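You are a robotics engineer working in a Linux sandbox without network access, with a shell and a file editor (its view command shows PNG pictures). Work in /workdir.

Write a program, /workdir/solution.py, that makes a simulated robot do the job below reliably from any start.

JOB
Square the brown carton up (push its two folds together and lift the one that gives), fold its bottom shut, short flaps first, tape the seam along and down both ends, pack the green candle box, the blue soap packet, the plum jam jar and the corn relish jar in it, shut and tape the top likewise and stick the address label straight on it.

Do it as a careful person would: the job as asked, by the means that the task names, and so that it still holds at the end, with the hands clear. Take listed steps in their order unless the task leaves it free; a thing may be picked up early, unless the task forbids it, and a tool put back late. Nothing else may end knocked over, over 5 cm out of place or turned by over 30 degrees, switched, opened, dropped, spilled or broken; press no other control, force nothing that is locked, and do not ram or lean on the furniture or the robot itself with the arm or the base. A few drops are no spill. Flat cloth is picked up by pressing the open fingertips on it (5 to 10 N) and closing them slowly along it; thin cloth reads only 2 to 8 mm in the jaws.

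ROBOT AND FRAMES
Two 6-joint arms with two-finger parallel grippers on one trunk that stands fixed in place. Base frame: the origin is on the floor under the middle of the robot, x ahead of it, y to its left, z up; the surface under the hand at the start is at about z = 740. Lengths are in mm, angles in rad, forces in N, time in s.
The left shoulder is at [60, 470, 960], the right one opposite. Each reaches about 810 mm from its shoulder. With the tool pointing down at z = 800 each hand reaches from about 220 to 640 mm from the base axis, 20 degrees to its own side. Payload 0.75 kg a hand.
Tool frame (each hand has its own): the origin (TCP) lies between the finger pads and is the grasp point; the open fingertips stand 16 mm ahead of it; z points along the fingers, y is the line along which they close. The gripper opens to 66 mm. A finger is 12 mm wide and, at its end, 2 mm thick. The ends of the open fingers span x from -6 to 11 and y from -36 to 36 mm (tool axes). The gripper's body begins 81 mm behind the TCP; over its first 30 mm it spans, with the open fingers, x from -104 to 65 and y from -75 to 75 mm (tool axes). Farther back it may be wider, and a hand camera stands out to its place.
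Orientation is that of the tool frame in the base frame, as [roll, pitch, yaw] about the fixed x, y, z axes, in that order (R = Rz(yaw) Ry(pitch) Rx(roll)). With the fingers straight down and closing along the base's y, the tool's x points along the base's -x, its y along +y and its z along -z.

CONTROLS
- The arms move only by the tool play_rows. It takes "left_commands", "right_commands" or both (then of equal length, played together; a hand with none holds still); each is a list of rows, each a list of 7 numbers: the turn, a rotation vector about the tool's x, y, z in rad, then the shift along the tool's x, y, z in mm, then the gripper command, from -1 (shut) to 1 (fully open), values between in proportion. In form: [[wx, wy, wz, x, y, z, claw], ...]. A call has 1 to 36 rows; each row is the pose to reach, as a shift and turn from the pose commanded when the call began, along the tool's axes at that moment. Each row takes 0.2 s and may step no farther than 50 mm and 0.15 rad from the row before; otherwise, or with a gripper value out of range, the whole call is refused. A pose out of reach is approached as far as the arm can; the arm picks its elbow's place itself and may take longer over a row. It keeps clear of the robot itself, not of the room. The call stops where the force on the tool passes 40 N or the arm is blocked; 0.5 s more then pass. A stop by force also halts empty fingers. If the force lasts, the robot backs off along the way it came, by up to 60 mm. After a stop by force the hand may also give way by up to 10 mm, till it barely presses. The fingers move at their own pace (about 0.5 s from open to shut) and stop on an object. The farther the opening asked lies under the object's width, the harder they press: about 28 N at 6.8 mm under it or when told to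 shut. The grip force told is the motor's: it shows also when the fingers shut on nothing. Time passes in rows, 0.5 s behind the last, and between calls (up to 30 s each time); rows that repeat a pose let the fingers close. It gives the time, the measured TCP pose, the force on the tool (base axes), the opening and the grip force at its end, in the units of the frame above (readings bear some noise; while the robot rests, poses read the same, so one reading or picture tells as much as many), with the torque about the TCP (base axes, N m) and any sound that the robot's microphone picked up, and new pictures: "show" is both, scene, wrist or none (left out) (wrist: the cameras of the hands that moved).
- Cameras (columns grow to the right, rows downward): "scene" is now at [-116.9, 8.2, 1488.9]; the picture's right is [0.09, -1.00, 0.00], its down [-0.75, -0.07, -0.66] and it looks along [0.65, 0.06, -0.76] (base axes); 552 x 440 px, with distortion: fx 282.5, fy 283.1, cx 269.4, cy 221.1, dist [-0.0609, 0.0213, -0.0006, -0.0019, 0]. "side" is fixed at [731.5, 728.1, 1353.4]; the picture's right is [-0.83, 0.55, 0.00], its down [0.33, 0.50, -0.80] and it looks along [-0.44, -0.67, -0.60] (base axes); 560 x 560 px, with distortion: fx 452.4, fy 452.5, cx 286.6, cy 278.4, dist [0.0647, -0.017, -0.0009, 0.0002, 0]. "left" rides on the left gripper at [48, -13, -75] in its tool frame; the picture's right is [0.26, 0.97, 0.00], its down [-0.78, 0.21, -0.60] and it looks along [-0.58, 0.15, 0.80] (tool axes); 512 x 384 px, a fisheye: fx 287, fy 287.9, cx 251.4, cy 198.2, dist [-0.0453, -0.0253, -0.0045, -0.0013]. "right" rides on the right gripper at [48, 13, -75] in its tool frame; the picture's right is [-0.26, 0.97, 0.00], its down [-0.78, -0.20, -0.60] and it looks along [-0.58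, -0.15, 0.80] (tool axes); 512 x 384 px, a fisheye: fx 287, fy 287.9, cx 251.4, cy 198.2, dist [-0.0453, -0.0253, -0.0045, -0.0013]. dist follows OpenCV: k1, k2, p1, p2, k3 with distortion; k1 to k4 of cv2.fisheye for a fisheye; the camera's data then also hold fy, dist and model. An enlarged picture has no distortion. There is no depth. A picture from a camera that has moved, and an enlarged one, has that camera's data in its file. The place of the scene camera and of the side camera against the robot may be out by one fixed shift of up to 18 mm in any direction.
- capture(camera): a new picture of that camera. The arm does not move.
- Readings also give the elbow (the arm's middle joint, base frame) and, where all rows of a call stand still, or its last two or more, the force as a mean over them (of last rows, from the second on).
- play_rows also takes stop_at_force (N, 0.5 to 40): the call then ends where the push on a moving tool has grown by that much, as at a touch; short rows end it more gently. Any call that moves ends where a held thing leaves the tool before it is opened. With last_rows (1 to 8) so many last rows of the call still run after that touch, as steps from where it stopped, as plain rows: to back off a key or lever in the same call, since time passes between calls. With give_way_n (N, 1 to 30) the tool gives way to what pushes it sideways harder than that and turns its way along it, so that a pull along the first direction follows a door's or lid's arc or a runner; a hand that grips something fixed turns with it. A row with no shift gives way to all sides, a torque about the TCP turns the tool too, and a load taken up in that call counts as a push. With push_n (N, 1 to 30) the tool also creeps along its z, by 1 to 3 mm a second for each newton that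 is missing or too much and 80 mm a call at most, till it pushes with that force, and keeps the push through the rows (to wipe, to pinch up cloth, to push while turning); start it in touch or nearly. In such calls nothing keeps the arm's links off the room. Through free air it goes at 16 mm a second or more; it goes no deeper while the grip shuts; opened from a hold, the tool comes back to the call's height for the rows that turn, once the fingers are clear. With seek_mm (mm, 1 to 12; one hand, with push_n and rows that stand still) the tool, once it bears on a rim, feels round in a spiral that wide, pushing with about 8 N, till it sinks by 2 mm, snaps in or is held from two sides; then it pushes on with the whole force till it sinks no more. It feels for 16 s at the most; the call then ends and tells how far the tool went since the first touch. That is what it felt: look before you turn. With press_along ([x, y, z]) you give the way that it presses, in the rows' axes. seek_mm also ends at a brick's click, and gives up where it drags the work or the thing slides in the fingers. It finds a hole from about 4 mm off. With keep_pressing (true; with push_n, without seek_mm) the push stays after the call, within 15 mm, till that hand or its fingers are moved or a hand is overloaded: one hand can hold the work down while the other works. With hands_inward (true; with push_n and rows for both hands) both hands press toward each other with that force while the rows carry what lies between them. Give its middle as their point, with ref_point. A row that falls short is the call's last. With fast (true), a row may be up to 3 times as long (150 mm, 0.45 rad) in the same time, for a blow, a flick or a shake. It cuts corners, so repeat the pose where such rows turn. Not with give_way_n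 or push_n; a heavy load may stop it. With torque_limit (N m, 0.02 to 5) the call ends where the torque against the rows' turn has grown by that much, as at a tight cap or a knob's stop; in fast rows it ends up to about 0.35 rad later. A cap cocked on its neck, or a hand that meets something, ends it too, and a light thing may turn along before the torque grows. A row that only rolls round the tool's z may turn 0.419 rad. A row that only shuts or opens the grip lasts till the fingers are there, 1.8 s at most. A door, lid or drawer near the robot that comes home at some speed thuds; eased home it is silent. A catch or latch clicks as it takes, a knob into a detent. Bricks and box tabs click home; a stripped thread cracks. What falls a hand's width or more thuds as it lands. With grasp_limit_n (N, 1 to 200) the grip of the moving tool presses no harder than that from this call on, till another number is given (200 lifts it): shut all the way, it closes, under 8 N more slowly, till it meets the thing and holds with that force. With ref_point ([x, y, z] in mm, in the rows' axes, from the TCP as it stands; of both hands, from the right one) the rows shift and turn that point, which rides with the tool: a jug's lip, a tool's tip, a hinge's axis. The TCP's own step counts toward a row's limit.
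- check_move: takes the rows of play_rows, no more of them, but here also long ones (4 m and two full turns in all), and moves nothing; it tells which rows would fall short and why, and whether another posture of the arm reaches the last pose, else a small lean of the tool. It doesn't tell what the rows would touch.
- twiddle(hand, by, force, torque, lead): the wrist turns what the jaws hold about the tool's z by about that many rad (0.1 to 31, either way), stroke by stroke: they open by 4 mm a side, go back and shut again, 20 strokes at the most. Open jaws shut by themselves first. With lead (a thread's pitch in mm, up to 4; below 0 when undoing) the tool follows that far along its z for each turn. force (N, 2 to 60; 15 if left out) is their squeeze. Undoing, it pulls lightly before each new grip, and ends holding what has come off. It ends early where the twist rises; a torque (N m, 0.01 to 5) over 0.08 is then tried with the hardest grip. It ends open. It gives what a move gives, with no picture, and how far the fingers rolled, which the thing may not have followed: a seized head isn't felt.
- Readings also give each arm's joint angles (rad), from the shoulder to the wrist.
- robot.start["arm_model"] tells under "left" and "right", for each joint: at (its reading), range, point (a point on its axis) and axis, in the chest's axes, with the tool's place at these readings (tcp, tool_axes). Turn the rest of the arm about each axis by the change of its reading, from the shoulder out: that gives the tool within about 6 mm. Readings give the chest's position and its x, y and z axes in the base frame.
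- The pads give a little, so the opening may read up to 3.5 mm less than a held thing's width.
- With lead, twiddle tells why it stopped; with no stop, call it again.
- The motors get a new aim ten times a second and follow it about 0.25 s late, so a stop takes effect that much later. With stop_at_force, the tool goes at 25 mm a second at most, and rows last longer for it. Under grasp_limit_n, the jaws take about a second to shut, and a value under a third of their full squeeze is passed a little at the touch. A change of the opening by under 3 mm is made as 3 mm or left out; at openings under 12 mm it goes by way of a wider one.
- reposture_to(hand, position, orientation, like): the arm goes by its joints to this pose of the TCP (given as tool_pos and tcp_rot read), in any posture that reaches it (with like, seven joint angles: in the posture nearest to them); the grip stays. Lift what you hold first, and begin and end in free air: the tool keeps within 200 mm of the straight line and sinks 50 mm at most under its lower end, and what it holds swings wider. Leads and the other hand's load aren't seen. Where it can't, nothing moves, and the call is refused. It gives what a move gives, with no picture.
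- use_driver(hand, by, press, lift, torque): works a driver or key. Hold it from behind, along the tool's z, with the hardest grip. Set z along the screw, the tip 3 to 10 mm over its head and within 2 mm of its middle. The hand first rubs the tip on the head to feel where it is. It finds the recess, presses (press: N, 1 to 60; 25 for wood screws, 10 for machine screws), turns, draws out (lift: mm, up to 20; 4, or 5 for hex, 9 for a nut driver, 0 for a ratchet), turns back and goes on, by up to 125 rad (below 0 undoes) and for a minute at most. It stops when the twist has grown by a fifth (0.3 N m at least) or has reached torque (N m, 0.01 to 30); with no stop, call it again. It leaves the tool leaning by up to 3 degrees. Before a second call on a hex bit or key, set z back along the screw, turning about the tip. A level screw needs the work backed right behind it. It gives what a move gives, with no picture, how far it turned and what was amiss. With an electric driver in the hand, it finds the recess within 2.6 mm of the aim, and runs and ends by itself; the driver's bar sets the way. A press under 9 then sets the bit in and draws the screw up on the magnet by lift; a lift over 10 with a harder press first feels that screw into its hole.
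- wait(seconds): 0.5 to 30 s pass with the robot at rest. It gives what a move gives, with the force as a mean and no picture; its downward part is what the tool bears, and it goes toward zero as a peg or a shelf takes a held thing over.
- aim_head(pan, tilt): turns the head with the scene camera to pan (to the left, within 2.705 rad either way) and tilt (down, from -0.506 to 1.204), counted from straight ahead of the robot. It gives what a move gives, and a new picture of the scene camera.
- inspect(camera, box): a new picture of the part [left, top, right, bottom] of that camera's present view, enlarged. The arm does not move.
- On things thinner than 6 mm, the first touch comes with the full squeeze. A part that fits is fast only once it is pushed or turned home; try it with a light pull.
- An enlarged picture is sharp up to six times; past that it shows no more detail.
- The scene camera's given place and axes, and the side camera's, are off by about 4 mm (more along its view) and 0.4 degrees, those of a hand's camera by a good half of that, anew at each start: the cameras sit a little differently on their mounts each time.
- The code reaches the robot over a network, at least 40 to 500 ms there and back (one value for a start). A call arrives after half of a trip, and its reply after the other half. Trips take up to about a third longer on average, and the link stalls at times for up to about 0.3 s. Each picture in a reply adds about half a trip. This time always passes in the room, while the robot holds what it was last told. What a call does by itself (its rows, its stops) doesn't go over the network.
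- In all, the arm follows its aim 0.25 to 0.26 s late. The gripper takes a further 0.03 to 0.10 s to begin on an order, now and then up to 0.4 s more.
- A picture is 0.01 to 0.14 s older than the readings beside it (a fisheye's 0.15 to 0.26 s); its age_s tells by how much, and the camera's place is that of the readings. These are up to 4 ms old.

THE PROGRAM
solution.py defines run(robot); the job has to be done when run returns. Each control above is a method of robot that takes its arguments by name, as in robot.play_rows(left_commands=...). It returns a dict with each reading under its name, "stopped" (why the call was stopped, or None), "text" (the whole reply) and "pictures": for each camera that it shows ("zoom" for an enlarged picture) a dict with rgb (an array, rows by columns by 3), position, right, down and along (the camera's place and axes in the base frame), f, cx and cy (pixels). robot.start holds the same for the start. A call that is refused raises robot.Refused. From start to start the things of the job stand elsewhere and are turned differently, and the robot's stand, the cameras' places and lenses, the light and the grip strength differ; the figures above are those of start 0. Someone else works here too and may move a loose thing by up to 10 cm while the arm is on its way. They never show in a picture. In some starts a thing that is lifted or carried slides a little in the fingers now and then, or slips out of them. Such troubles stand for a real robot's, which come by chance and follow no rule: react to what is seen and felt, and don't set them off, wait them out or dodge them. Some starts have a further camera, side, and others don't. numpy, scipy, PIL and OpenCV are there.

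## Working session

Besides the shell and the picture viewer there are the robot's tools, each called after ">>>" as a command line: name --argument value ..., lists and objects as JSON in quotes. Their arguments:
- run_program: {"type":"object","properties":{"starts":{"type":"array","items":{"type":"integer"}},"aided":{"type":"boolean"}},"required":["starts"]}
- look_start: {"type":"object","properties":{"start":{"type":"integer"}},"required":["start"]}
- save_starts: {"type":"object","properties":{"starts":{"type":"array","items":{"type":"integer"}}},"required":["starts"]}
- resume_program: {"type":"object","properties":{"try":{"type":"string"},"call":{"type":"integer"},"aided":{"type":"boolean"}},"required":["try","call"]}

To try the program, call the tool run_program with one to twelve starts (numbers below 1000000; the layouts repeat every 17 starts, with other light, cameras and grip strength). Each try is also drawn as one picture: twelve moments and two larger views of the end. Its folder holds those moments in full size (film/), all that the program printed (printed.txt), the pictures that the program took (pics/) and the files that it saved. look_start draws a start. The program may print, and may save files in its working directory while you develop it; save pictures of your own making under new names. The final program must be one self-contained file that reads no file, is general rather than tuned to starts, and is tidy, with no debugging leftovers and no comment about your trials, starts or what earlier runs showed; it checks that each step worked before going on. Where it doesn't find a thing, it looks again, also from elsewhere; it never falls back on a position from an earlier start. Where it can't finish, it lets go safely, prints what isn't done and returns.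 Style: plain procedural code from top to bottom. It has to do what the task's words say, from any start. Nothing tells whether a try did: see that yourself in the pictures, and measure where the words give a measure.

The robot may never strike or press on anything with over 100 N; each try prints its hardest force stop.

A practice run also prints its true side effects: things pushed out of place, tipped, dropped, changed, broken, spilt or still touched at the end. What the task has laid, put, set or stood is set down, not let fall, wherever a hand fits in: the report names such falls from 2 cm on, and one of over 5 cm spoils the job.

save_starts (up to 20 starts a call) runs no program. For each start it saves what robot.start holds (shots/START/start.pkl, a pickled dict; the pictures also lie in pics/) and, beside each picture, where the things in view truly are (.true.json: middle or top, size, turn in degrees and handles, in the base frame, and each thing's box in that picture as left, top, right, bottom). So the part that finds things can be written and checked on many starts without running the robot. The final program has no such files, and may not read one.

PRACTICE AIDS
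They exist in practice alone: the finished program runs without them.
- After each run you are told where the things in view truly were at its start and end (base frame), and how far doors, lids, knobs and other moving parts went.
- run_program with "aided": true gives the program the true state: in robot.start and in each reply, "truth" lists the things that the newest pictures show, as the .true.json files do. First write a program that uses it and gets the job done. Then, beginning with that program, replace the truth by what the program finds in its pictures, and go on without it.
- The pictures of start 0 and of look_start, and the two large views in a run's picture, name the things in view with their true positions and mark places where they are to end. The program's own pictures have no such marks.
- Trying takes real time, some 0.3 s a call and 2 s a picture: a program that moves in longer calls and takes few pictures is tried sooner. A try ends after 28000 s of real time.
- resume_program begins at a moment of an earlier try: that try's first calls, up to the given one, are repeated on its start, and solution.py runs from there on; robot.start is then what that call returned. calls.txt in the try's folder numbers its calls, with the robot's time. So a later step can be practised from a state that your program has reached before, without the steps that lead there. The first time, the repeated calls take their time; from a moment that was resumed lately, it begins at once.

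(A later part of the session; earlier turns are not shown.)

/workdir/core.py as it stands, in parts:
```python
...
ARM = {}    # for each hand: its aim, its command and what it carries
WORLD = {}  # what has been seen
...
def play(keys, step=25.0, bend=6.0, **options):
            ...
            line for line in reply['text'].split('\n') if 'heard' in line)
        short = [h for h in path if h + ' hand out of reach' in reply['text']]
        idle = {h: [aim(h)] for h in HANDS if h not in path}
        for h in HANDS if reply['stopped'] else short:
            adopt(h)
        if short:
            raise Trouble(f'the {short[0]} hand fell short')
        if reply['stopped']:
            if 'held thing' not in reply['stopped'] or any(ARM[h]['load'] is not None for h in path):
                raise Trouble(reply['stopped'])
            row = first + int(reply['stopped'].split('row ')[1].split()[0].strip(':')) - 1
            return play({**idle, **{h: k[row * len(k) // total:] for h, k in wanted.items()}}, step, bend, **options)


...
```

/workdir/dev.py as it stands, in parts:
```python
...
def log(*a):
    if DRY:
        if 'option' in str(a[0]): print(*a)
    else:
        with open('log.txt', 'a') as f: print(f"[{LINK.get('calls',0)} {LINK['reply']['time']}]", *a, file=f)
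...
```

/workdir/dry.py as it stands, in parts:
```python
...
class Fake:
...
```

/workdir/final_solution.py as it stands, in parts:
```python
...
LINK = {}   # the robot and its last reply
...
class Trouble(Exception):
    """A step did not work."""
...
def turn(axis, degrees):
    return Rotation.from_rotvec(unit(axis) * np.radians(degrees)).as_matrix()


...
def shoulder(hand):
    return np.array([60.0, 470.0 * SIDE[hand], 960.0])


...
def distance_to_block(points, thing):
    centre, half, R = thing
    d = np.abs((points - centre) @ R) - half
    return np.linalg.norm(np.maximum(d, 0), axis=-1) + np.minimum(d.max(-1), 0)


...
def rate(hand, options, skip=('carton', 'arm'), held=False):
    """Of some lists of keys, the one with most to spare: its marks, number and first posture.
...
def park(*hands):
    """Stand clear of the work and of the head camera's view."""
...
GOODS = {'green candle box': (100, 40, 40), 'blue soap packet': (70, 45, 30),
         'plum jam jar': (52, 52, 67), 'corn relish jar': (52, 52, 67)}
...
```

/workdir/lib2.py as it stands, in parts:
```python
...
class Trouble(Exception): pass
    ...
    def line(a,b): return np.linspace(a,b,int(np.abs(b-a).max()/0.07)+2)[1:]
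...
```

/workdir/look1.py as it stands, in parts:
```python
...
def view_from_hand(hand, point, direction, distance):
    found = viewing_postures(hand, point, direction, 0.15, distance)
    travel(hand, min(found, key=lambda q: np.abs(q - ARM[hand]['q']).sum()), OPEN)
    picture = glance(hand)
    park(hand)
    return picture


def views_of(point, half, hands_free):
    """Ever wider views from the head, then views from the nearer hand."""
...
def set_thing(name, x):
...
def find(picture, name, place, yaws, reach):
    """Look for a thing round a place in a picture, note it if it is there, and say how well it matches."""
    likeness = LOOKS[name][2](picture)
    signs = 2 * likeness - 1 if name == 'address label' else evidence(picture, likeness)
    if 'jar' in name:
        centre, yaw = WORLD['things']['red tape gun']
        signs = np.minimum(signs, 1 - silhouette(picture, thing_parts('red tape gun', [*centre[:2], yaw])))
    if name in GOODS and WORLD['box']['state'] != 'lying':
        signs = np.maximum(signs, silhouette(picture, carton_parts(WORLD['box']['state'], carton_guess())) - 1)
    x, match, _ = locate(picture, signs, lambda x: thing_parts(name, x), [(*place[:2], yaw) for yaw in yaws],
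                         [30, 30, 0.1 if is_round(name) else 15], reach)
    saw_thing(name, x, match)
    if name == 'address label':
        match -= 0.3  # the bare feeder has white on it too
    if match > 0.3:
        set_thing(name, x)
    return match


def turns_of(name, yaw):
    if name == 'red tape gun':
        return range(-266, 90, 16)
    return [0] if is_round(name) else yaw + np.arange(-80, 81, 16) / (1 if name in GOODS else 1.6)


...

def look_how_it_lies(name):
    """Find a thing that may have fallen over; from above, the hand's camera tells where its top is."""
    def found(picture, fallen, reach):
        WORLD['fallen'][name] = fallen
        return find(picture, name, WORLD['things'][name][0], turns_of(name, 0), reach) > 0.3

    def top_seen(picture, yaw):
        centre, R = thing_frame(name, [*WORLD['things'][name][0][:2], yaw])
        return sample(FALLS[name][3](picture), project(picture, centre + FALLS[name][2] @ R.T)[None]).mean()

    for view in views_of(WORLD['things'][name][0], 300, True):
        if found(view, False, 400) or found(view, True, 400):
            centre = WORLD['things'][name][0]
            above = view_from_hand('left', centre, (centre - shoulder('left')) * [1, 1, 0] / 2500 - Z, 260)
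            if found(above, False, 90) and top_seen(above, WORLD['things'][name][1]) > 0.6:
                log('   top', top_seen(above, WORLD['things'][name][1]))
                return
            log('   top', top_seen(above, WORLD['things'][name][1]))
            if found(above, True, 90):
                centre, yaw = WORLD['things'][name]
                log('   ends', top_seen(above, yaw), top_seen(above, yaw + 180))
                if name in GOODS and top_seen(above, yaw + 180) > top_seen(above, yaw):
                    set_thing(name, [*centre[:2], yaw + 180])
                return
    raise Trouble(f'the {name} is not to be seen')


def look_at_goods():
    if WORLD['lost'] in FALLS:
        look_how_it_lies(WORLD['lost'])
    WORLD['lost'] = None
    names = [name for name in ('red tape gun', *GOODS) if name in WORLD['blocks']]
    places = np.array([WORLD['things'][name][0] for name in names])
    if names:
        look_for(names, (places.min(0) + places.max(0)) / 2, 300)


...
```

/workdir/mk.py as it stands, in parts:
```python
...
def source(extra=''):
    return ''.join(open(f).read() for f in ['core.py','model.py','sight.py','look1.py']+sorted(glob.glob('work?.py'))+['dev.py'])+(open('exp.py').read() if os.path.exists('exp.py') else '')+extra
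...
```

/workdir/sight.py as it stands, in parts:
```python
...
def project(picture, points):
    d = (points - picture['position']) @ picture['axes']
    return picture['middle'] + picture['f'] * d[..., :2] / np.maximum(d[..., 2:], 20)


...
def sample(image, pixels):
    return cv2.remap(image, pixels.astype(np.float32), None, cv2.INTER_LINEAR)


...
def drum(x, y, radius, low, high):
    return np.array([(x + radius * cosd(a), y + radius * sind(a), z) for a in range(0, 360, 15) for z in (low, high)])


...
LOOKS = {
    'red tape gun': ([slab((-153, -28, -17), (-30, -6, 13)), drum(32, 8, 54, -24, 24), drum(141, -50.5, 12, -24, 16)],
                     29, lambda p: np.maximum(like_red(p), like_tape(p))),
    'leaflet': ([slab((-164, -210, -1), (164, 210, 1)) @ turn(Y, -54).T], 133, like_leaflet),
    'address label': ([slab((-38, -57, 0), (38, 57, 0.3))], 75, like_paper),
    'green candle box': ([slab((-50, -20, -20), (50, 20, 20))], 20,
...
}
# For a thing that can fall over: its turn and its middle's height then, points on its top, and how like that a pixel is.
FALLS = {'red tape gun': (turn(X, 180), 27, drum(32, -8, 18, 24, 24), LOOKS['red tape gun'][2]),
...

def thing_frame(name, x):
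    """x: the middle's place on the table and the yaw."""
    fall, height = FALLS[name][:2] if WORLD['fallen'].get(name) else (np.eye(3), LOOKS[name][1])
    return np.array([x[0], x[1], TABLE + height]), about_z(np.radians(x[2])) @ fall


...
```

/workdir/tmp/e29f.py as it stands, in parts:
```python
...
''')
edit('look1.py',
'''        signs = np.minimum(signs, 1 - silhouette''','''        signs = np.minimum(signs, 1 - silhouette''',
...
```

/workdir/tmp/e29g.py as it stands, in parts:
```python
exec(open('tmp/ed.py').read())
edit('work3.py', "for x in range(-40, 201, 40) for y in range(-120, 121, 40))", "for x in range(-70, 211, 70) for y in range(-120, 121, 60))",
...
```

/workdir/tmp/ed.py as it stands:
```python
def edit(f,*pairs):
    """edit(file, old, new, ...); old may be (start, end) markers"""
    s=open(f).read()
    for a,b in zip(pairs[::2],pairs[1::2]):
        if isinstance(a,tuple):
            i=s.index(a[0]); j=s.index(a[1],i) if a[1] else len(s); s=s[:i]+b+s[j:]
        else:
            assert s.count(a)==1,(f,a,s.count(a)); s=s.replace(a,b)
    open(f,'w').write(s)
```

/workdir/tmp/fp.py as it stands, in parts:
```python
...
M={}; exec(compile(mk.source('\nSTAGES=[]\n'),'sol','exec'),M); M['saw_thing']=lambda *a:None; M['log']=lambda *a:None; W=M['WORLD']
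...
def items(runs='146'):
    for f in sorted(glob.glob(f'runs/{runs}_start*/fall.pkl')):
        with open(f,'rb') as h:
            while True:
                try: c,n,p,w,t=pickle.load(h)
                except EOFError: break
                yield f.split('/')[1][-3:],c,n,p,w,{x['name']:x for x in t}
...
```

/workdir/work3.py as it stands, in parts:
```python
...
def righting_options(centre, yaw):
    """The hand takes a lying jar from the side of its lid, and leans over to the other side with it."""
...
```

View /workdir/tmp/m.png

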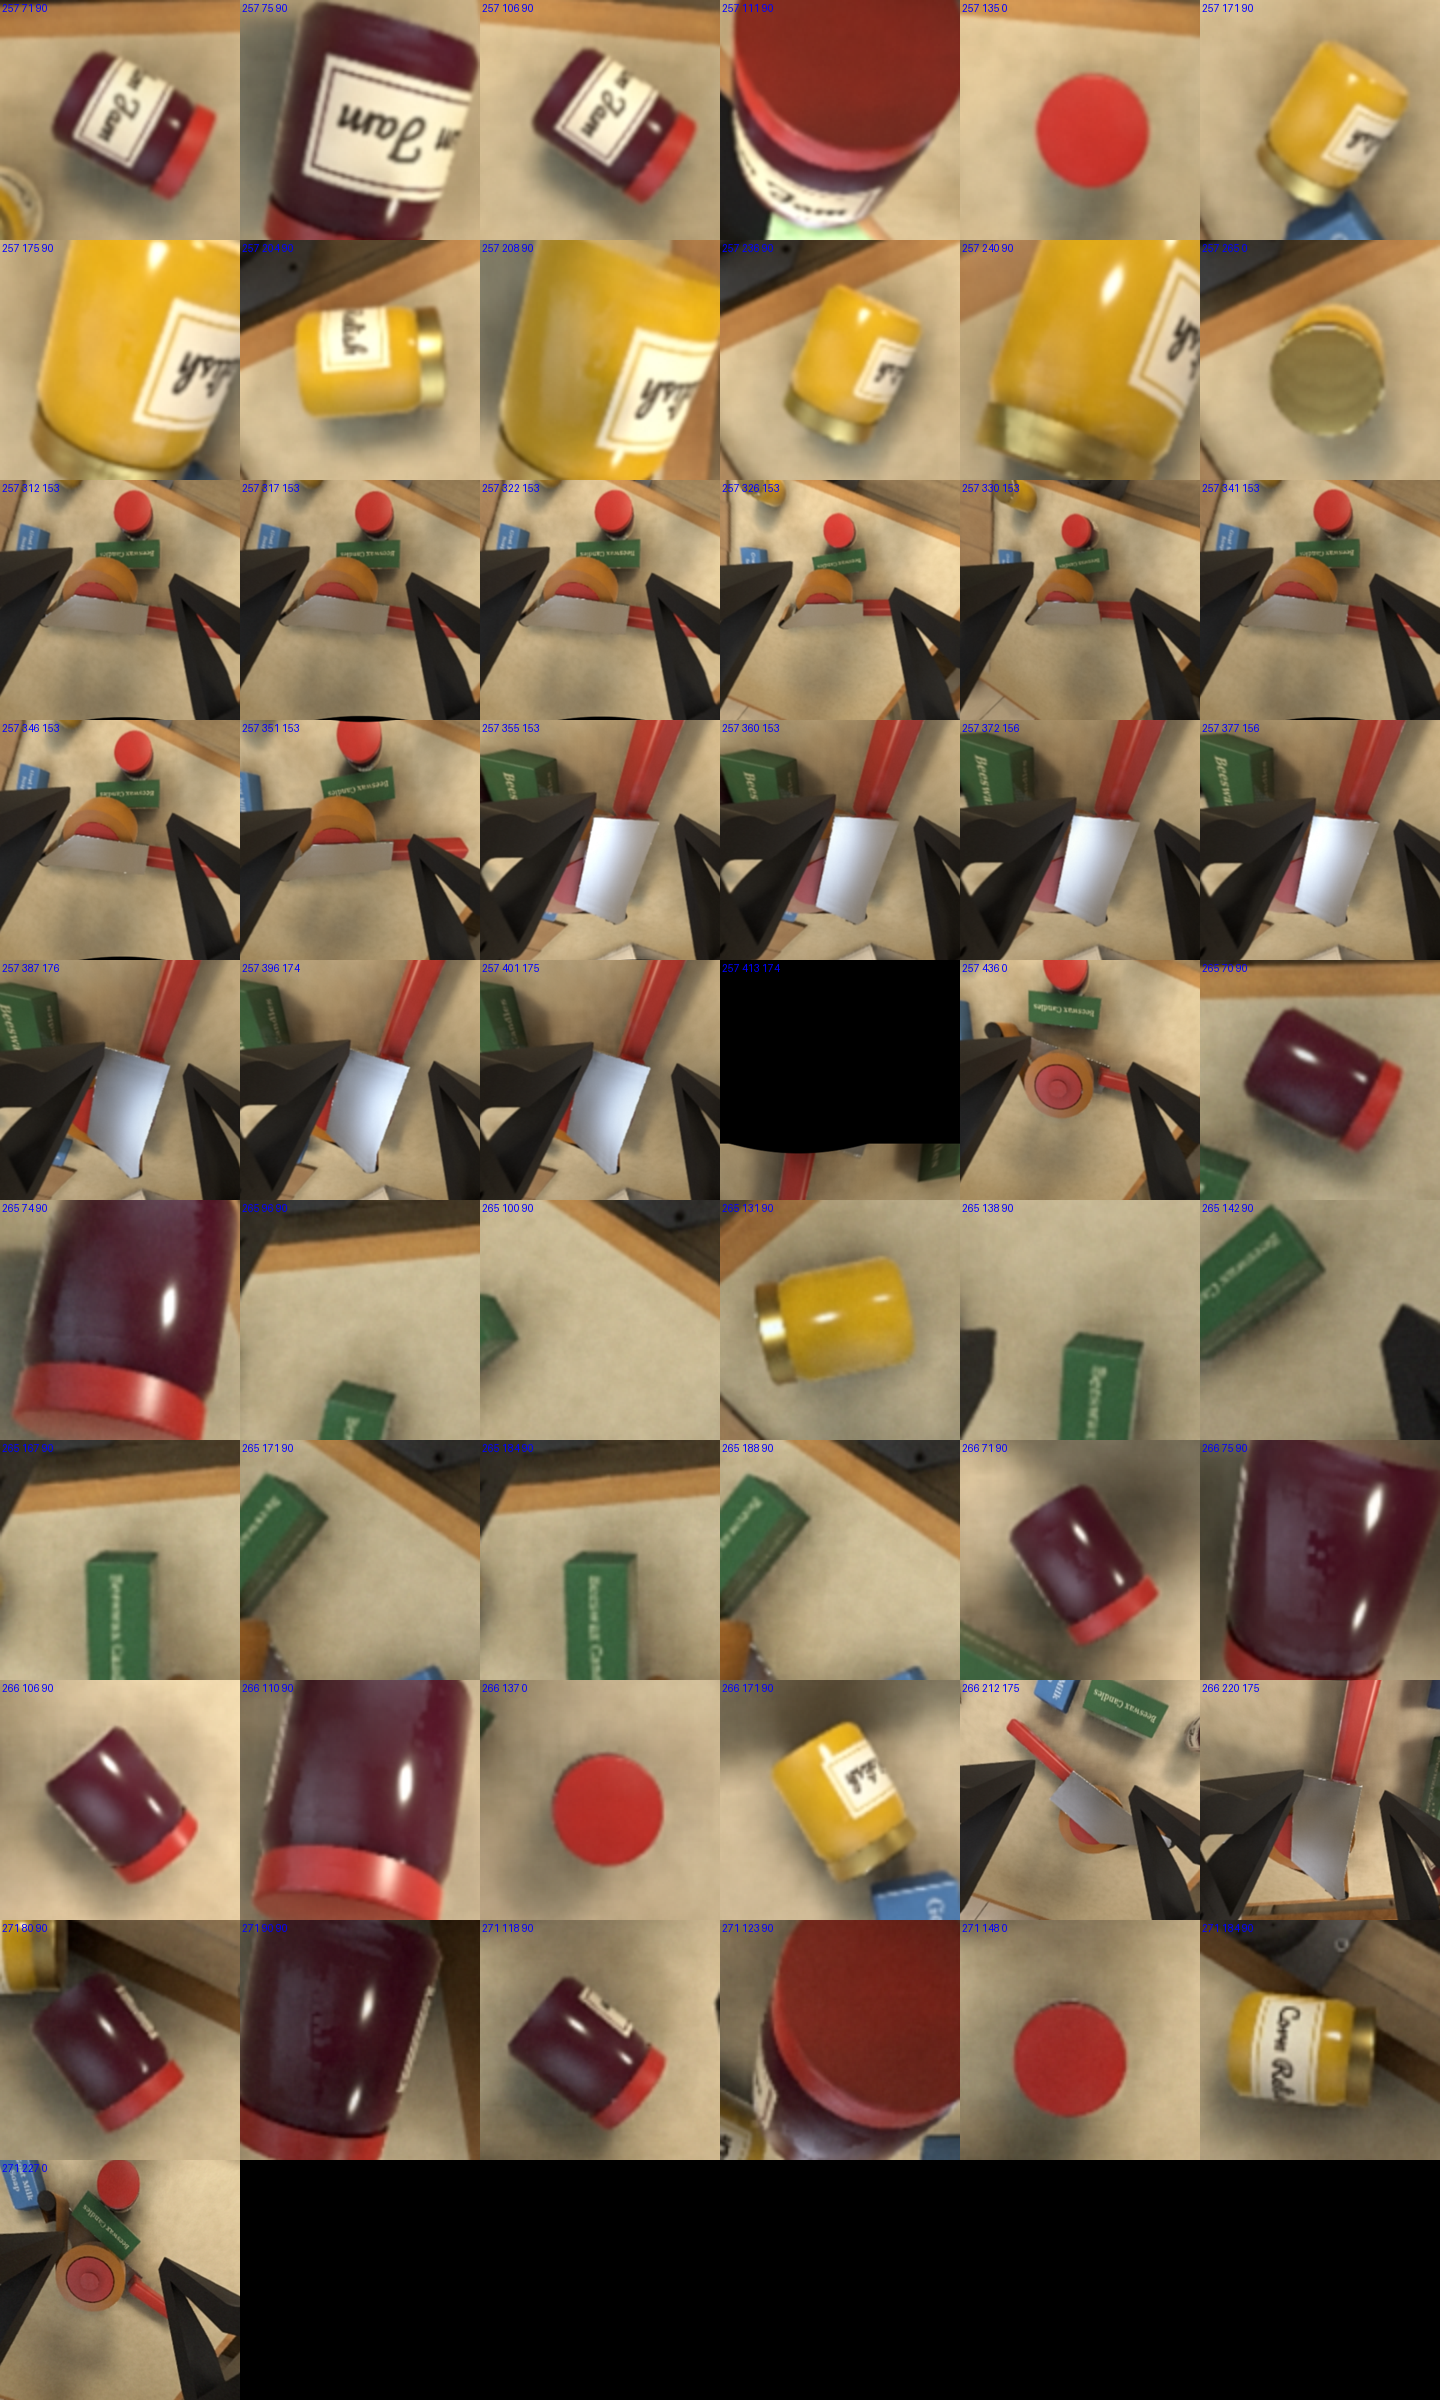

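```bash
cd /workdir && export OMP_NUM_THREADS=1 && cat > tmp/fp2.py <<'E'
exec(open('tmp/fp.py').read().split("if __name__")[0])
tiles=[]; seen=set()
for s,c,n,p,w,t in items():
    x=t.get(n)
    if not x or x['centre'][2]<700: continue
    W.clear(); W.update(w); c0=np.array(x['centre'],float); far=np.linalg.norm(p['position']-c0)
    if 'jar' in n and p['size'][0]==680 and far>200 and x['tilt']==90:
        W['fallen'][n]=True; m=M['find'](p,n,c0,M['turns_of'](n,0),90); ce,yaw=W['things'][n]; out=f'{s} {c} {n[:4]} m{m:.2f} d{(ce-c0)[:2].round()} yaw {yaw:.0f}'
        for k in ('red','yellow'):
            out+=' | '+' '.join(f"{np.median(M['sample'](p[k],M['project'](p,np.array([ce+a*M['heading'](yaw)+25*(M['cosd'](b)*M['Z']+M['sind'](b)*M['heading'](yaw+90)) for b in range(-50,51,10)]))[None])):.2f}" for a in (-30,-26,-20,20,26,30))
        print(out)
    if 'gun' in n and x['tilt']>150:
        G=M['turn'](M['Z'],x['yaw'])@M['turn'](M['X'],180)
        P=np.array([c0+G@[a,b,-27] for a in range(-20,100,10) for b in (-30,-20,-10)]); T=np.array([c0+G@[a,b,27] for a in range(-120,100,10) for b in (-110,-90)])
        if p['size'][0]==552 and (s,round(p['f']/100),x['tilt']>170) not in seen:
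            seen.add((s,round(p['f']/100),x['tilt']>170)); u,v=M['project'](p,c0).astype(int); r=int(p['f']/5)
            im=Image.fromarray(p['rgb']); d=ImageDraw.Draw(im)
            for q in M['project'](p,P): d.point(tuple(q),fill=(0,255,0))
            tiles.append(im.crop((u-r,v-r,u+r,v+r)).resize((330,330)))
        elif c not in (312,387,212,220,413): continue
        print(s,c,p['size'][0],[[round(float(np.median(M['sample'](p[k],M['project'](p,Q)[None]))),2) for k in ('red','yellow','light')] for Q in (P,T)])
m=Image.new('RGB',(330*4,330*((len(tiles)+3)//4)))
for i,t in enumerate(tiles): m.paste(t,(i%4*330,i//4*330))
m.save('tmp/m.png')
E
python3 tmp/fp2.py
```

```text
257 71 plum m0.52 d[2. 6.] yaw 61 | 0.68 0.76 0.10 0.79 1.08 1.05 | -0.18 -0.20 0.12 -0.12 0.17 0.16
257 106 plum m0.57 d[1. 6.] yaw 59 | 0.73 0.80 0.11 0.87 1.04 1.01 | -0.19 -0.18 0.13 -0.11 0.13 0.13
257 171 corn m0.54 d[-2.  6.] yaw -47 | 0.25 0.27 0.28 0.27 0.22 0.15 | 0.90 1.28 1.52 1.13 0.65 0.48
257 204 corn m0.50 d[5. 8.] yaw -106 | 0.14 0.11 0.11 0.18 0.17 0.25 | 0.32 0.43 0.43 0.62 0.55 1.25
257 236 corn m0.52 d[-1.  4.] yaw -43 | 0.26 0.28 0.27 0.26 0.17 0.12 | 1.02 1.49 1.45 1.08 0.65 0.49
257 308 552 [[0.12, 0.23, 0.62], [0.13, 0.26, 0.85]]
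257 312 680 [[0.1, 0.14, 0.72], [0.13, 0.27, 0.84]]
257 313 552 [[0.13, 0.23, 0.64], [0.13, 0.27, 0.87]]
257 318 552 [[0.13, 0.23, 0.64], [0.13, 0.27, 0.87]]
257 384 552 [[0.06, 0.08, 0.71], [0.12, 0.23, 0.81]]
257 387 680 [[-0.05, -0.08, 1.11], [0.14, 0.27, 0.84]]
257 413 680 [[0.0, 0.0, 0.0], [0.0, 0.0, 0.0]]
265 70 plum m0.73 d[-1. -0.] yaw 59 | 0.75 0.85 0.84 0.91 1.09 1.08 | -0.16 -0.21 -0.23 -0.17 0.13 0.16
265 131 corn m0.50 d[-3. -1.] yaw 62 | 0.20 0.20 0.28 0.25 0.27 0.27 | 0.53 0.54 1.49 1.01 1.10 1.15
266 71 plum m0.69 d[1. 2.] yaw 59 | 0.68 0.69 0.68 0.74 1.02 0.98 | -0.17 -0.20 -0.20 -0.10 0.09 0.09
266 106 plum m0.87 d[-0. -0.] yaw 59 | 0.77 0.79 0.62 0.64 1.14 1.18 | -0.18 -0.19 -0.14 -0.13 0.13 0.17
266 171 corn m0.47 d[-5. -4.] yaw 22 | 0.18 0.25 0.26 0.27 0.25 0.23 | 0.38 1.00 1.19 1.17 1.02 0.71
266 208 552 [[0.09, 0.13, 0.65], [0.09, 0.25, 0.75]]
266 212 680 [[0.07, 0.07, 0.56], [0.13, 0.23, 0.68]]
266 214 552 [[0.09, 0.12, 0.65], [0.09, 0.26, 0.74]]
266 215 552 [[0.09, 0.13, 0.69], [0.09, 0.26, 0.75]]
266 217 552 [[0.1, 0.13, 0.7], [0.07, 0.26, 0.75]]
266 220 680 [[0.08, 0.09, 0.62], [0.14, 0.24, 0.51]]
271 80 plum m0.70 d[ 8. -5.] yaw 63 | 0.63 0.73 0.85 0.80 0.99 1.01 | -0.17 -0.20 -0.23 -0.11 0.09 0.08
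271 118 plum m0.55 d[  5. -10.] yaw 63 | 0.23 0.71 0.75 0.69 1.03 1.02 | 0.13 -0.20 -0.20 -0.11 -0.06 0.11
271 184 corn m0.39 d[ 1. -7.] yaw -81 | 0.20 0.23 0.28 0.12 0.28 0.28 | 0.59 0.74 1.16 0.30 1.16 1.19
```

View /workdir/tmp/m.png

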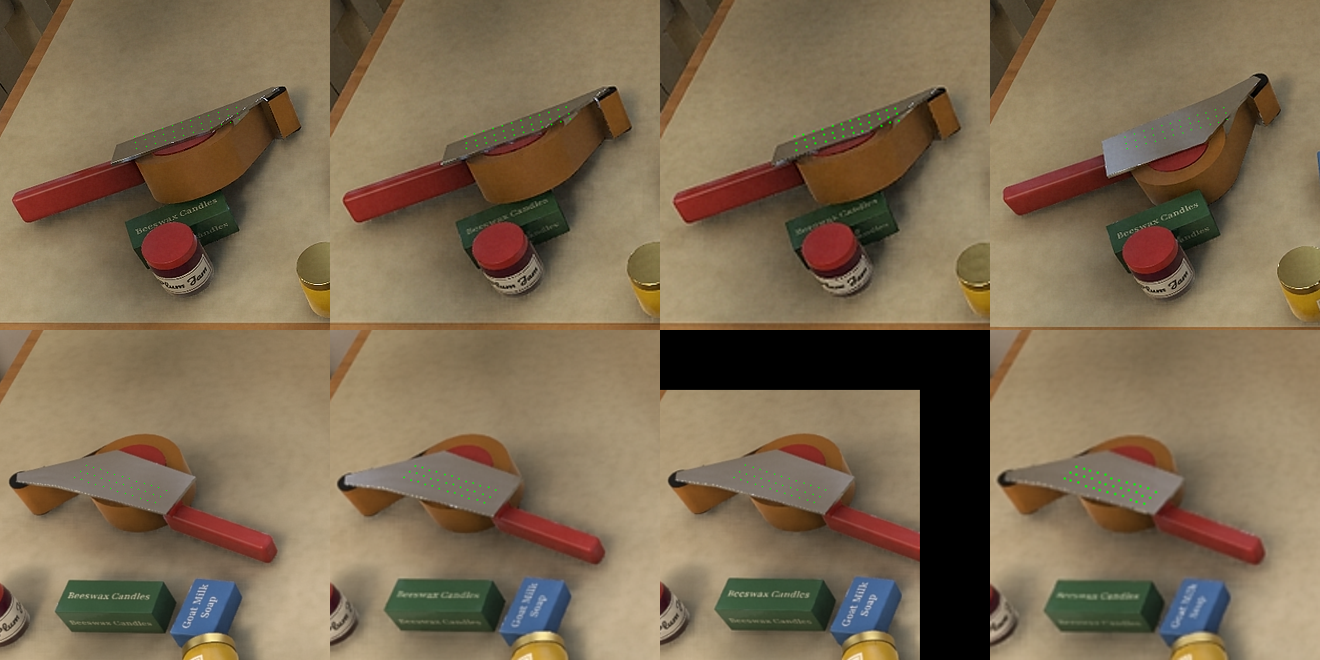

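```bash
cd /workdir && export OMP_NUM_THREADS=1 && mkdir -p old/ctx30 && cp core.py model.py sight.py look1.py work?.py dev.py old/ctx30/ && python3 - <<'E'
exec(open('tmp/ed.py').read())
edit('core.py',"any(ARM[h]['load'] is not None for h in path):","('left' in path and WORLD['held']):")
edit('look1.py',"""    if 'jar' in name:
        centre, yaw = WORLD['things']['red tape gun']
""","""    if WORLD['fallen'].get(name):  # the gun's steel plate or a jar's label is then on top
        signs *= 1 - cv2.dilate(((picture['yellow'] < 0.17) & (likeness < 0.5)).astype(np.uint8), np.ones((5, 5)))
    if 'jar' in name:
        centre, yaw = WORLD['things']['red tape gun']
""")
E
cat > tmp/fp3.py <<'E'
exec(open('tmp/fp.py').read().split("if __name__")[0])
import cv2,copy
ramp=M['ramp']; tiles=[]
for s,c,n,p,w,t in items():
    x=t.get(n)
    if not x or x['centre'][2]<700: continue
    c0=np.array(x['centre'],float); far=np.linalg.norm(p['position']-c0); out=f"{s} {c} {n[:4]} {p['size'][0]} f{p['f']:.0f} far{far:.0f} t{x['tilt']}"
    if 'gun' in n and 310<c<383 and s=='257' and c not in (312,318,355): continue
    if 'jar' in n and p['size'][0]==552 and 'relish' not in n: continue
    for fallen in (False,True):
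        W.clear(); W.update(copy.deepcopy(w)); W['fallen'][n]=fallen
        M['saw_thing']=lambda n,xx,m:globals().update(got=xx)
        if far<200: m=M['find'](p,n,W['things'][n][0],[W['things'][n][1]],30)
        else: m=M['find'](p,n,c0+[20,-20,0],M['turns_of'](n,0),90 if p['size'][0]==680 else 400)
        out+=f" | {m:.2f} {(got[:2]-c0[:2]).round()} {M['wrap'](got[2]-x['yaw']-90*('jar' in n),180 if 'jar' in n else 360):.0f}"
    print(out)
E
python3 tmp/fp3.py | sed 's/\. / /g; s/\.\]/]/g; s/  */ /g'
```

```text
257 71 plum 680 f260 far261 t90 | 0.25 [ 0 15] -61 | 0.53 [2 6] 0
257 75 plum 680 f260 far162 t90 | 0.10 [14 11] -1 | 0.29 [-2 5] -3
257 106 plum 680 f260 far261 t90 | 0.24 [ 5 12] -61 | 0.52 [2 6] 0
257 111 plum 680 f260 far154 t90 | 0.08 [22 64] -1 | 0.72 [-0 6] -0
257 135 plum 680 f260 far262 t0 | 0.88 [2 6] -19 | 0.24 [7 6] 28
257 167 corn 552 f785 far905 t90 | 0.28 [-3 18] 50 | 0.68 [-4 7] 2
257 171 corn 680 f260 far264 t90 | 0.31 [-7 9] 50 | 0.57 [-3 6] 1
257 172 corn 552 f843 far905 t90 | 0.27 [-2 17] 50 | 0.62 [-4 7] 3
257 175 corn 680 f260 far161 t90 | 0.22 [-2 4] 4 | 0.49 [0 3] -0
257 200 corn 552 f789 far864 t90 | 0.16 [-1 -8] -70 | 0.66 [1 4] 0
257 204 corn 680 f260 far261 t90 | 0.34 [-2 14] -70 | 0.47 [4 4] 1
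257 205 corn 552 f835 far864 t90 | 0.18 [ 1 -9] -70 | 0.69 [1 4] 0
257 208 corn 680 f260 far159 t90 | 0.25 [3 3] 3 | 0.48 [1 1] 2
257 232 corn 552 f745 far869 t90 | 0.29 [-12 -14] 49 | 0.72 [-3 7] 5
257 236 corn 680 f260 far271 t90 | 0.36 [2 0] 49 | 0.52 [-2 6] 4
257 237 corn 552 f835 far869 t90 | 0.30 [-3 17] 49 | 0.75 [-3 7] 5
257 240 corn 680 f260 far152 t90 | 0.30 [-0 4] 8 | 0.50 [-3 8] 3
257 261 corn 552 f752 far861 t0 | 0.72 [-1 4] 77 | 0.68 [1 7] -78
257 265 corn 680 f260 far261 t0 | 0.81 [2 5] 77 | 0.41 [-1 4] 44
257 308 red 552 f828 far1004 t153 | 0.24 [-8 -6] -168 | 0.53 [5 4] 5
257 312 red 680 f260 far250 t153 | 0.09 [ -9 -69] 178 | 0.31 [ 2 -2] -2
257 318 red 552 f475 far1004 t153 | 0.36 [-8 -4] -169 | 0.54 [-8 0] -2
257 355 red 680 f260 far162 t153 | 0.01 [-25 24] 5 | 0.25 [ 24 -43] 1
257 384 red 552 f788 far1023 t176 | 0.17 [-38 -36] -150 | 0.64 [5 3] 5
257 387 red 680 f260 far171 t176 | 0.04 [-12 -11] 4 | 0.90 [ 6 -6] 1
257 393 red 552 f797 far1030 t176 | 0.20 [-35 -40] -149 | 0.57 [6 2] 5
257 396 red 680 f260 far177 t174 | 0.02 [-31 31] 6 | 0.89 [ 3 -6] 1
257 398 red 552 f797 far1033 t175 | 0.22 [-23 -53] -145 | 0.64 [8 3] 7
257 401 red 680 f260 far177 t175 | 0.02 [-31 30] 8 | 0.91 [ 4 -6] 0
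257 410 red 552 f792 far1031 t175 | 0.21 [-62 -56] -134 | 0.50 [-4 -3] 1
257 413 red 680 f260 far180 t174 | 0.00 [-33 -4] -2 | 0.87 [1 2] 1
257 432 red 552 f833 far1032 t0 | 0.66 [3 1] 0 | 0.34 [9 4] 22
257 436 red 680 f260 far262 t0 | 0.76 [3 2] 1 | 0.39 [-16 -32] 102
265 70 plum 680 f260 far267 t90 | 0.39 [-5 -7] -61 | 0.78 [-1 -1] -3
265 74 plum 680 f260 far145 t90 | 0.27 [2 7] -1 | 0.58 [-3 -1] 0
265 127 corn 552 f761 far875 t90 | 0.24 [ -4 -14] -61 | 0.87 [-4 -6] -1
265 131 corn 680 f260 far252 t90 | 0.30 [-16 14] -61 | 0.51 [-3 -1] 2
266 71 plum 680 f260 far270 t90 | 0.41 [-4 -4] -59 | 0.77 [-0 1] -0
266 75 plum 680 f260 far162 t90 | 0.25 [0 0] -0 | 0.70 [-0 4] -3
266 106 plum 680 f260 far272 t90 | 0.38 [-5 -6] -59 | 0.76 [1 1] 0
266 110 plum 680 f260 far155 t90 | 0.29 [5 8] -1 | 0.83 [-1 1] -1
266 137 plum 680 f260 far268 t0 | 0.88 [0 1] -87 | 0.27 [0 7] -3
266 167 corn 552 f713 far882 t90 | 0.33 [-9 -7] -19 | 0.79 [-8 1] -1
266 171 corn 680 f260 far273 t90 | 0.33 [7 3] -19 | 0.51 [-5 -4] 4
266 172 corn 552 f779 far882 t90 | 0.31 [-9 -7] -19 | 0.82 [-8 1] -2
266 190 corn 552 f774 far882 t90 | 0.30 [-16 -1] -19 | 0.84 [-9 1] 1
266 208 red 552 f827 far1050 t174 | 0.14 [158 403] 97 | 0.68 [ 3 12] -2
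266 212 red 680 f260 far264 t175 | 0.20 [ 42 -96] -179 | 0.78 [3 5] -3
266 213 red 552 f779 far1050 t175 | 0.17 [ 83 400] 98 | 0.64 [ 2 13] -3
266 214 red 552 f587 far1050 t176 | 0.11 [ 98 383] -85 | 0.68 [-0 14] -3
266 215 red 552 f732 far1050 t174 | 0.83 [ -77 -166] 177 | 0.72 [ 2 12] -3
266 216 red 552 f558 far1050 t174 | 0.12 [ 22 381] -86 | 0.67 [ 1 12] -3
266 217 red 552 f426 far1050 t176 | 0.14 [119 385] -86 | 0.72 [-0 11] -3
266 220 red 680 f260 far176 t175 | 0.06 [18 7] -0 | 0.83 [ 5 17] 1
266 225 red 552 f779 far1052 t176 | 0.22 [263 403] -66 | 0.64 [ 1 12] -2
266 226 red 552 f587 far1052 t176 | 0.11 [ 99 382] -82 | 0.71 [ 1 12] -2
271 80 plum 680 f260 far270 t90 | 0.37 [12 1] -63 | 0.58 [11 -7] 7
271 90 plum 680 f260 far164 t90 | 0.17 [11 -2] 0 | 0.27 [ 7 -7] -0
271 118 plum 680 f260 far273 t90 | 0.33 [11 -3] -64 | 0.70 [ 6 -6] -2
271 123 plum 680 f260 far147 t90 | 0.32 [9 3] 2 | 0.58 [ 3 -10] 3
271 148 plum 680 f260 far264 t0 | 0.89 [ 6 -6] 58 | 0.27 [11 -7] 26
271 180 corn 552 f681 far892 t90 | 0.32 [-26 -12] 64 | 0.79 [-2 -1] -3
271 184 corn 680 f260 far265 t90 | 0.26 [-1 15] 64 | 0.45 [ 7 -5] -0
271 185 corn 552 f802 far892 t90 | 0.30 [-26 -11] 64 | 0.69 [-3 -2] -4
271 203 corn 552 f771 far892 t90 | 0.30 [-25 -12] 64 | 0.73 [-3 -2] -3
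271 223 red 552 f825 far1053 t0 | 0.73 [-1 -8] -1 | 0.31 [ 8 -7] 16
271 227 red 680 f260 far268 t0 | 0.78 [ 10 -14] 1 | 0.57 [ 10 -14] 30
271 228 corn 552 f771 far892 t90 | 0.31 [-26 -11] 64 | 0.78 [-3 -2] -4
271 229 corn 552 f766 far892 t90 | 0.27 [-25 -12] 64 | 0.78 [-3 -2] -4
271 241 corn 552 f799 far892 t90 | 0.27 [-25 -12] 64 | 0.70 [-3 -2] -4
```

```bash
cd /workdir && export OMP_NUM_THREADS=1 && cat > tmp/fp4.py <<'E'
exec(open('tmp/fp.py').read().split("if __name__")[0])
import cv2,copy
ramp=M['ramp']; tiles=[]; H=M['heading']; Z=M['Z']
LID={'plum jam jar':M['FALLS']['plum jam jar'][3],'corn relish jar':M['FALLS']['corn relish jar'][3]}
NEW={'plum jam jar':lambda p: ramp(p['red'],0.7,0.9)*(p['yellow']>0),'corn relish jar':lambda p: ramp(abs(p['yellow']-0.57),0.2,0.14)*(p['red']<0.26)}
for s,c,n,p,w,t in items():
    x=t.get(n)
    if not x or x['centre'][2]<700 or 'jar' not in n or p['size'][0]!=680: continue
    c0=np.array(x['centre'],float); far=np.linalg.norm(p['position']-c0)
    if far<200: continue
    W.clear(); W.update(copy.deepcopy(w)); W['fallen'][n]=False; M['find'](p,n,c0,[0],90); ce=W['things'][n][0]
    out=f"{s} {c} {n[:4]} t{x['tilt']} top "+' '.join(f"{M['sample'](L[n](p),M['project'](p,ce+M['FALLS'][n][2])[None]).mean():.2f}" for L in (LID,NEW))
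    W['fallen'][n]=True; m=M['find'](p,n,c0,M['turns_of'](n,0),90); ce,yaw=W['things'][n]
    for L in (LID,NEW):
      for er in (1,3):
        like=cv2.erode(L[n](p).astype(np.float32),np.ones((er,er)))
        out+=' | '+' '.join(f"{M['sample'](like,M['project'](p,np.array([ce+sg*a*H(yaw)+b*H(yaw+90)+20*Z for a in range(20,42,2) for b in range(-18,19,3)]))[None]).mean():.2f}" for sg in (1,-1))
    print(out)
    if 'corn' in n:
        u,v=M['project'](p,ce).astype(int); im=Image.fromarray(p['rgb']); ImageDraw.Draw(im).line([tuple(M['project'](p,ce+20*Z+a*H(yaw))) for a in (0,15)],fill=(0,0,255)); tiles.append(im.crop((u-55,v-55,u+55,v+55)).resize((160,160)))
m=Image.new('RGB',(160*len(tiles),160))
for i,t in enumerate(tiles): m.paste(t,(i*160,0))
m.save('tmp/m.png')
E
python3 tmp/fp4.py
cat > tmp/fp5.py <<'E'
exec(open('tmp/fp.py').read().split("if __name__")[0])
print(open('tmp/reach29.py').read()[:1500])
E
python3 tmp/fp5.py
```

```text
257 71 plum t90 top 0.08 0.00 | 0.55 0.12 | 0.43 0.06 | 0.37 0.00 | 0.25 0.00
257 106 plum t90 top 0.08 0.00 | 0.55 0.12 | 0.46 0.06 | 0.38 0.00 | 0.25 0.00
257 135 plum t0 top 1.00 1.00 | 0.23 0.12 | 0.17 0.09 | 0.23 0.12 | 0.17 0.09
257 171 corn t90 top 0.22 0.22 | 0.55 0.35 | 0.42 0.21 | 0.46 0.31 | 0.31 0.17
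257 204 corn t90 top 0.31 0.30 | 0.50 0.19 | 0.33 0.06 | 0.39 0.09 | 0.22 0.00
257 236 corn t90 top 0.27 0.27 | 0.49 0.24 | 0.35 0.10 | 0.42 0.13 | 0.27 0.03
257 265 corn t0 top 1.00 1.00 | 0.65 0.57 | 0.59 0.45 | 0.62 0.16 | 0.56 0.04
265 70 plum t90 top 0.50 0.00 | 0.58 0.30 | 0.48 0.21 | 0.44 0.00 | 0.32 0.00
265 131 corn t90 top 0.21 0.18 | 0.14 0.33 | 0.01 0.15 | 0.13 0.30 | 0.01 0.14
266 71 plum t90 top 0.09 0.00 | 0.50 0.03 | 0.38 0.00 | 0.38 0.00 | 0.27 0.00
266 106 plum t90 top 0.27 0.15 | 0.47 0.17 | 0.34 0.09 | 0.42 0.00 | 0.29 0.00
266 137 plum t0 top 1.00 1.00 | 0.21 0.14 | 0.16 0.10 | 0.21 0.14 | 0.16 0.10
266 171 corn t90 top 0.05 0.05 | 0.56 0.19 | 0.46 0.07 | 0.55 0.10 | 0.45 0.01
271 80 plum t90 top 0.39 0.11 | 0.52 0.00 | 0.41 0.00 | 0.34 0.00 | 0.22 0.00
271 118 plum t90 top 0.19 0.11 | 0.50 0.00 | 0.37 0.00 | 0.37 0.00 | 0.25 0.00
271 148 plum t0 top 1.00 1.00 | 0.29 0.12 | 0.23 0.08 | 0.29 0.12 | 0.23 0.08
271 184 corn t90 top 0.18 0.04 | 0.17 0.59 | 0.01 0.40 | 0.15 0.42 | 0.01 0.32
import sys,glob,json,time,numpy as np
sys.path.insert(0,'/workdir'); import mk, dry
M={'DRY':True}; exec(compile(mk.source('\nSTAGES=[]\n'),'sol','exec'),M); R=dry.Fake(0); R.M=M; M['run'](R); globals().update({k:v for k,v in M.items() if k[0]!='_'})
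LINK['stage']='x'; park('left','right')
class Stop(Exception): pass
def fake(name,options,width,skip=('arm',)):
    t=time.time(); O=options(); m,i,q=rate('left',O,(*skip,name)); s='none'
    if q is not None:
        Q=trace('left',O[i],q); c=clearances('left',Q,54,(*skip,name)); s=f"{i}:{m:.0f}(t{c['table'].min():.0f},s{min(99,c['stand'].min()):.0f},b{np.abs(Q[:,4]).min():.1f})"
    print(s,end='  '); raise Stop
M['grip']=fake

set_thing('red tape gun',[600,400,-90]); n='plum jam jar'; WORLD['fallen'][n]=True
for p in ((240,350),(346,512)):
    t=time.time()
    for yaw in range(-180,180,90):
        set_thing(n,[*p,yaw])
        try: stand_jar_up(n)
        except Stop: pass
    print(p,round((time.time()-t)/4,1))
del WORLD['blocks'][n]; n='red tape gun'; WORLD['fallen'][n]=True
for h,hy in (((451,440),-97),((480,440),-76),((480,490),-100),((480,440),-60)):
    for yaw in (hy-3,hy+3,hy+177,hy-177):
        set_thing(n,[*h,yaw])
        try: turn_gun_over(np.array([*h,769.]),hy)
        except Stop: pass
    print(h)
```

View /workdir/tmp/m.png

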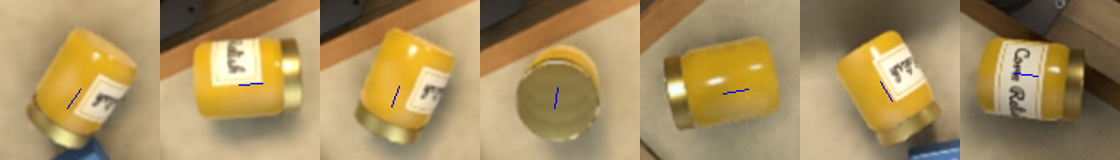

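```bash
cd /workdir && export OMP_NUM_THREADS=1 && python3 - <<'E'
exec(open('tmp/ed.py').read())
s=open('sight.py').read(); a=s.index('# For a thing that can fall over'); b=s.index('def thing_frame')
s=s[:a]+'''# For a thing that can fall over: its turn and its middle's height then, points in its top, and how like that a pixel is.
LID = np.vstack([drum(0, 0, 17, z, z + 11) for z in range(20, 30, 3)])
FALLS = {
    'red tape gun': (turn(X, 180), 27, drum(32, -8, 18, 24, 24), LOOKS['red tape gun'][2]),
    'plum jam jar': (turn(Y, 90), 25, LID, lambda p: ramp(p['red'], 0.7, 0.9) * (p['yellow'] > -0.04)),
    'corn relish jar': (turn(Y, 90), 25, LID, lambda p: ramp(abs(p['yellow'] - 0.57), 0.22, 0.16) * (p['red'] < 0.28)),
}


'''+s[b:]; open('sight.py','w').write(s)
s=open('look1.py').read(); a=s.index('def look_how_it_lies'); b=s.index('def look_at_goods')
s=s[:a]+'''def look_how_it_lies(name):
    """Find a thing that may have fallen over; from above, the hand's camera tells where its top is."""
    def match(picture, fallen, place, reach):
        WORLD['fallen'][name] = fallen
        return find(picture, name, place, turns_of(name, 0), reach)

    def top_seen(picture, swing=0):
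        centre, yaw = WORLD['things'][name]
        top = centre + FALLS[name][2] @ thing_frame(name, [*centre[:2], yaw + swing])[1].T
        return sample(FALLS[name][3](picture), project(picture, top)[None]).mean()

    last = WORLD['things'][name][0]
    for view in views_of(last, 300, True):
        fallen = match(view, True, last, 400) > match(view, False, last, 400)
        if match(view, fallen, last, 400) < 0.38:
            continue
        place = WORLD['things'][name][0]
        above = view_from_hand('left', place, (place - shoulder('left')) * [1, 1, 0] / 2500 - Z, 260)
        if match(above, False, place, 90) > 0.3 and top_seen(above) > 0.6:
            return
        if match(above, True, place, 90) > 0.3:
            log('   ends', top_seen(above), top_seen(above, 180))
            centre, yaw = WORLD['things'][name]
            set_thing(name, [*centre[:2], yaw + 180 * (name in GOODS and top_seen(above, 180) > top_seen(above))])
            return
    raise Trouble(f'the {name} is not to be seen')


'''+s[b:]; open('look1.py','w').write(s)
E
cat > tmp/fp5.py <<'E'
exec(open('tmp/fp.py').read().split("if __name__")[0])
import dry,time,copy
M={'DRY':True}; exec(compile(mk.source('\nSTAGES=[]\n'),'sol','exec'),M); R=dry.Fake(0); R.M=M; M['run'](R); globals().update({k:v for k,v in M.items() if k[0]!='_'})
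LINK['stage']='x'; park('left','right')
for s,c,n,p,w,t in items():
    if (s,c) in (('266',172),('271',185)):
        WORLD.update(copy.deepcopy(w)); centre,yaw=WORLD['things'][n]
        print(s,{k:(v[0][:2].round().tolist()) for k,v in WORLD['blocks'].items()},yaw); t0=time.time()
        for shift in sorted(((x, y, 0) for x in range(-70, 211, 70) for y in range(-120, 241, 60)), key=np.linalg.norm):
            d=min(distance_to_block(centre + shift, other) for key, other in WORLD['blocks'].items() if key != n)
            if d>50: print(shift,round(d),[round(rate('left', righting_options(centre + shift, yaw + sw), ('arm', n))[0]) for sw in (0,60,-60,120,-120)],round(time.time()-t0))
E
python3 tmp/fp5.py
```

```text
266 {'carton': [333.0, -28.0], 'red tape gun': [514.0, 445.0], 'green candle box': [360.0, 438.0], 'blue soap packet': [356.0, 342.0], 'corn relish jar': [273.0, 309.0], 'feeder': [412.0, -313.0], 'leaflet': [687.0, 13.0], 'plum jam jar': [345.0, 559.0]} 201.56792426255544
(0, 0, 0) 50 [-25, 9, -35, 19, 13] 0
(0, -60, 0) 76 [-25, 12, -62, 21, 12] 1
(-70, 0, 0) 120 [-42, -38, -1000, -21, -35] 1
(-70, -60, 0) 88 [-42, -37, -69, -17, -30] 1
(-70, 60, 0) 118 [-70, -39, -1000, -25, -38] 1
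(70, -60, 0) 64 [20, 20, -1000, 19, 18] 2
(0, 120, 0) 66 [-64, 5, -49, 14, 6] 2
(-70, 120, 0) 135 [-1000, -41, -1000, -1000, -37] 2
(140, -60, 0) 52 [14, 26, 3, 30, 8] 2
(0, 180, 0) 64 [-1000, 6, -47, 1, 1] 3
(-70, 180, 0) 124 [-1000, -1000, -1000, -35, -35] 3
(210, -120, 0) 51 [10, 16, 11, -1000, 6] 3
(-70, 240, 0) 116 [-1000, -46, -70, -27, -35] 3
271 {'carton': [362.0, 35.0], 'red tape gun': [587.0, 485.0], 'green candle box': [450.0, 435.0], 'blue soap packet': [397.0, 322.0], 'corn relish jar': [254.0, 378.0], 'feeder': [458.0, -247.0], 'leaflet': [774.0, 65.0], 'plum jam jar': [347.0, 447.0]} 99.05982456876679
(0, 0, 0) 79 [-13, -1000, -8, -26, -1] 0
(0, -60, 0) 79 [-13, -73, 19, -25, 17] 1
(0, 60, 0) 67 [-13, -1000, 0, -63, 1] 1
(-70, 0, 0) 143 [-1000, -1000, -41, -54, -41] 1
(-70, -60, 0) 87 [-61, -69, -36, -45, -38] 1
(-70, 60, 0) 137 [-1000, -1000, -45, -1000, -1000] 1
(0, 120, 0) 71 [-14, -69, 6, -47, -13] 2
(-70, 120, 0) 139 [-54, -1000, -1000, -1000, -1000] 2
(0, 180, 0) 108 [-12, -35, 14, -1000, 12] 2
(-70, 180, 0) 161 [-50, -72, -43, -1000, -41] 2
(70, 180, 0) 85 [34, -23, 34, -28, 24] 3
(140, 180, 0) 81 [33, 16, 30, 18, 30] 3
(0, 240, 0) 160 [-10, -25, 18, -1000, 17] 3
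(-70, 240, 0) 199 [-47, -48, -39, -1000, -35] 4
(70, 240, 0) 145 [35, 3, 35, -28, 34] 4
(210, 180, 0) 67 [23, 20, 0, 17, -3] 4
(140, 240, 0) 137 [35, 34, 35, 32, 34] 5
(210, 240, 0) 72 [33, 33, 22, 32, -3] 5
```

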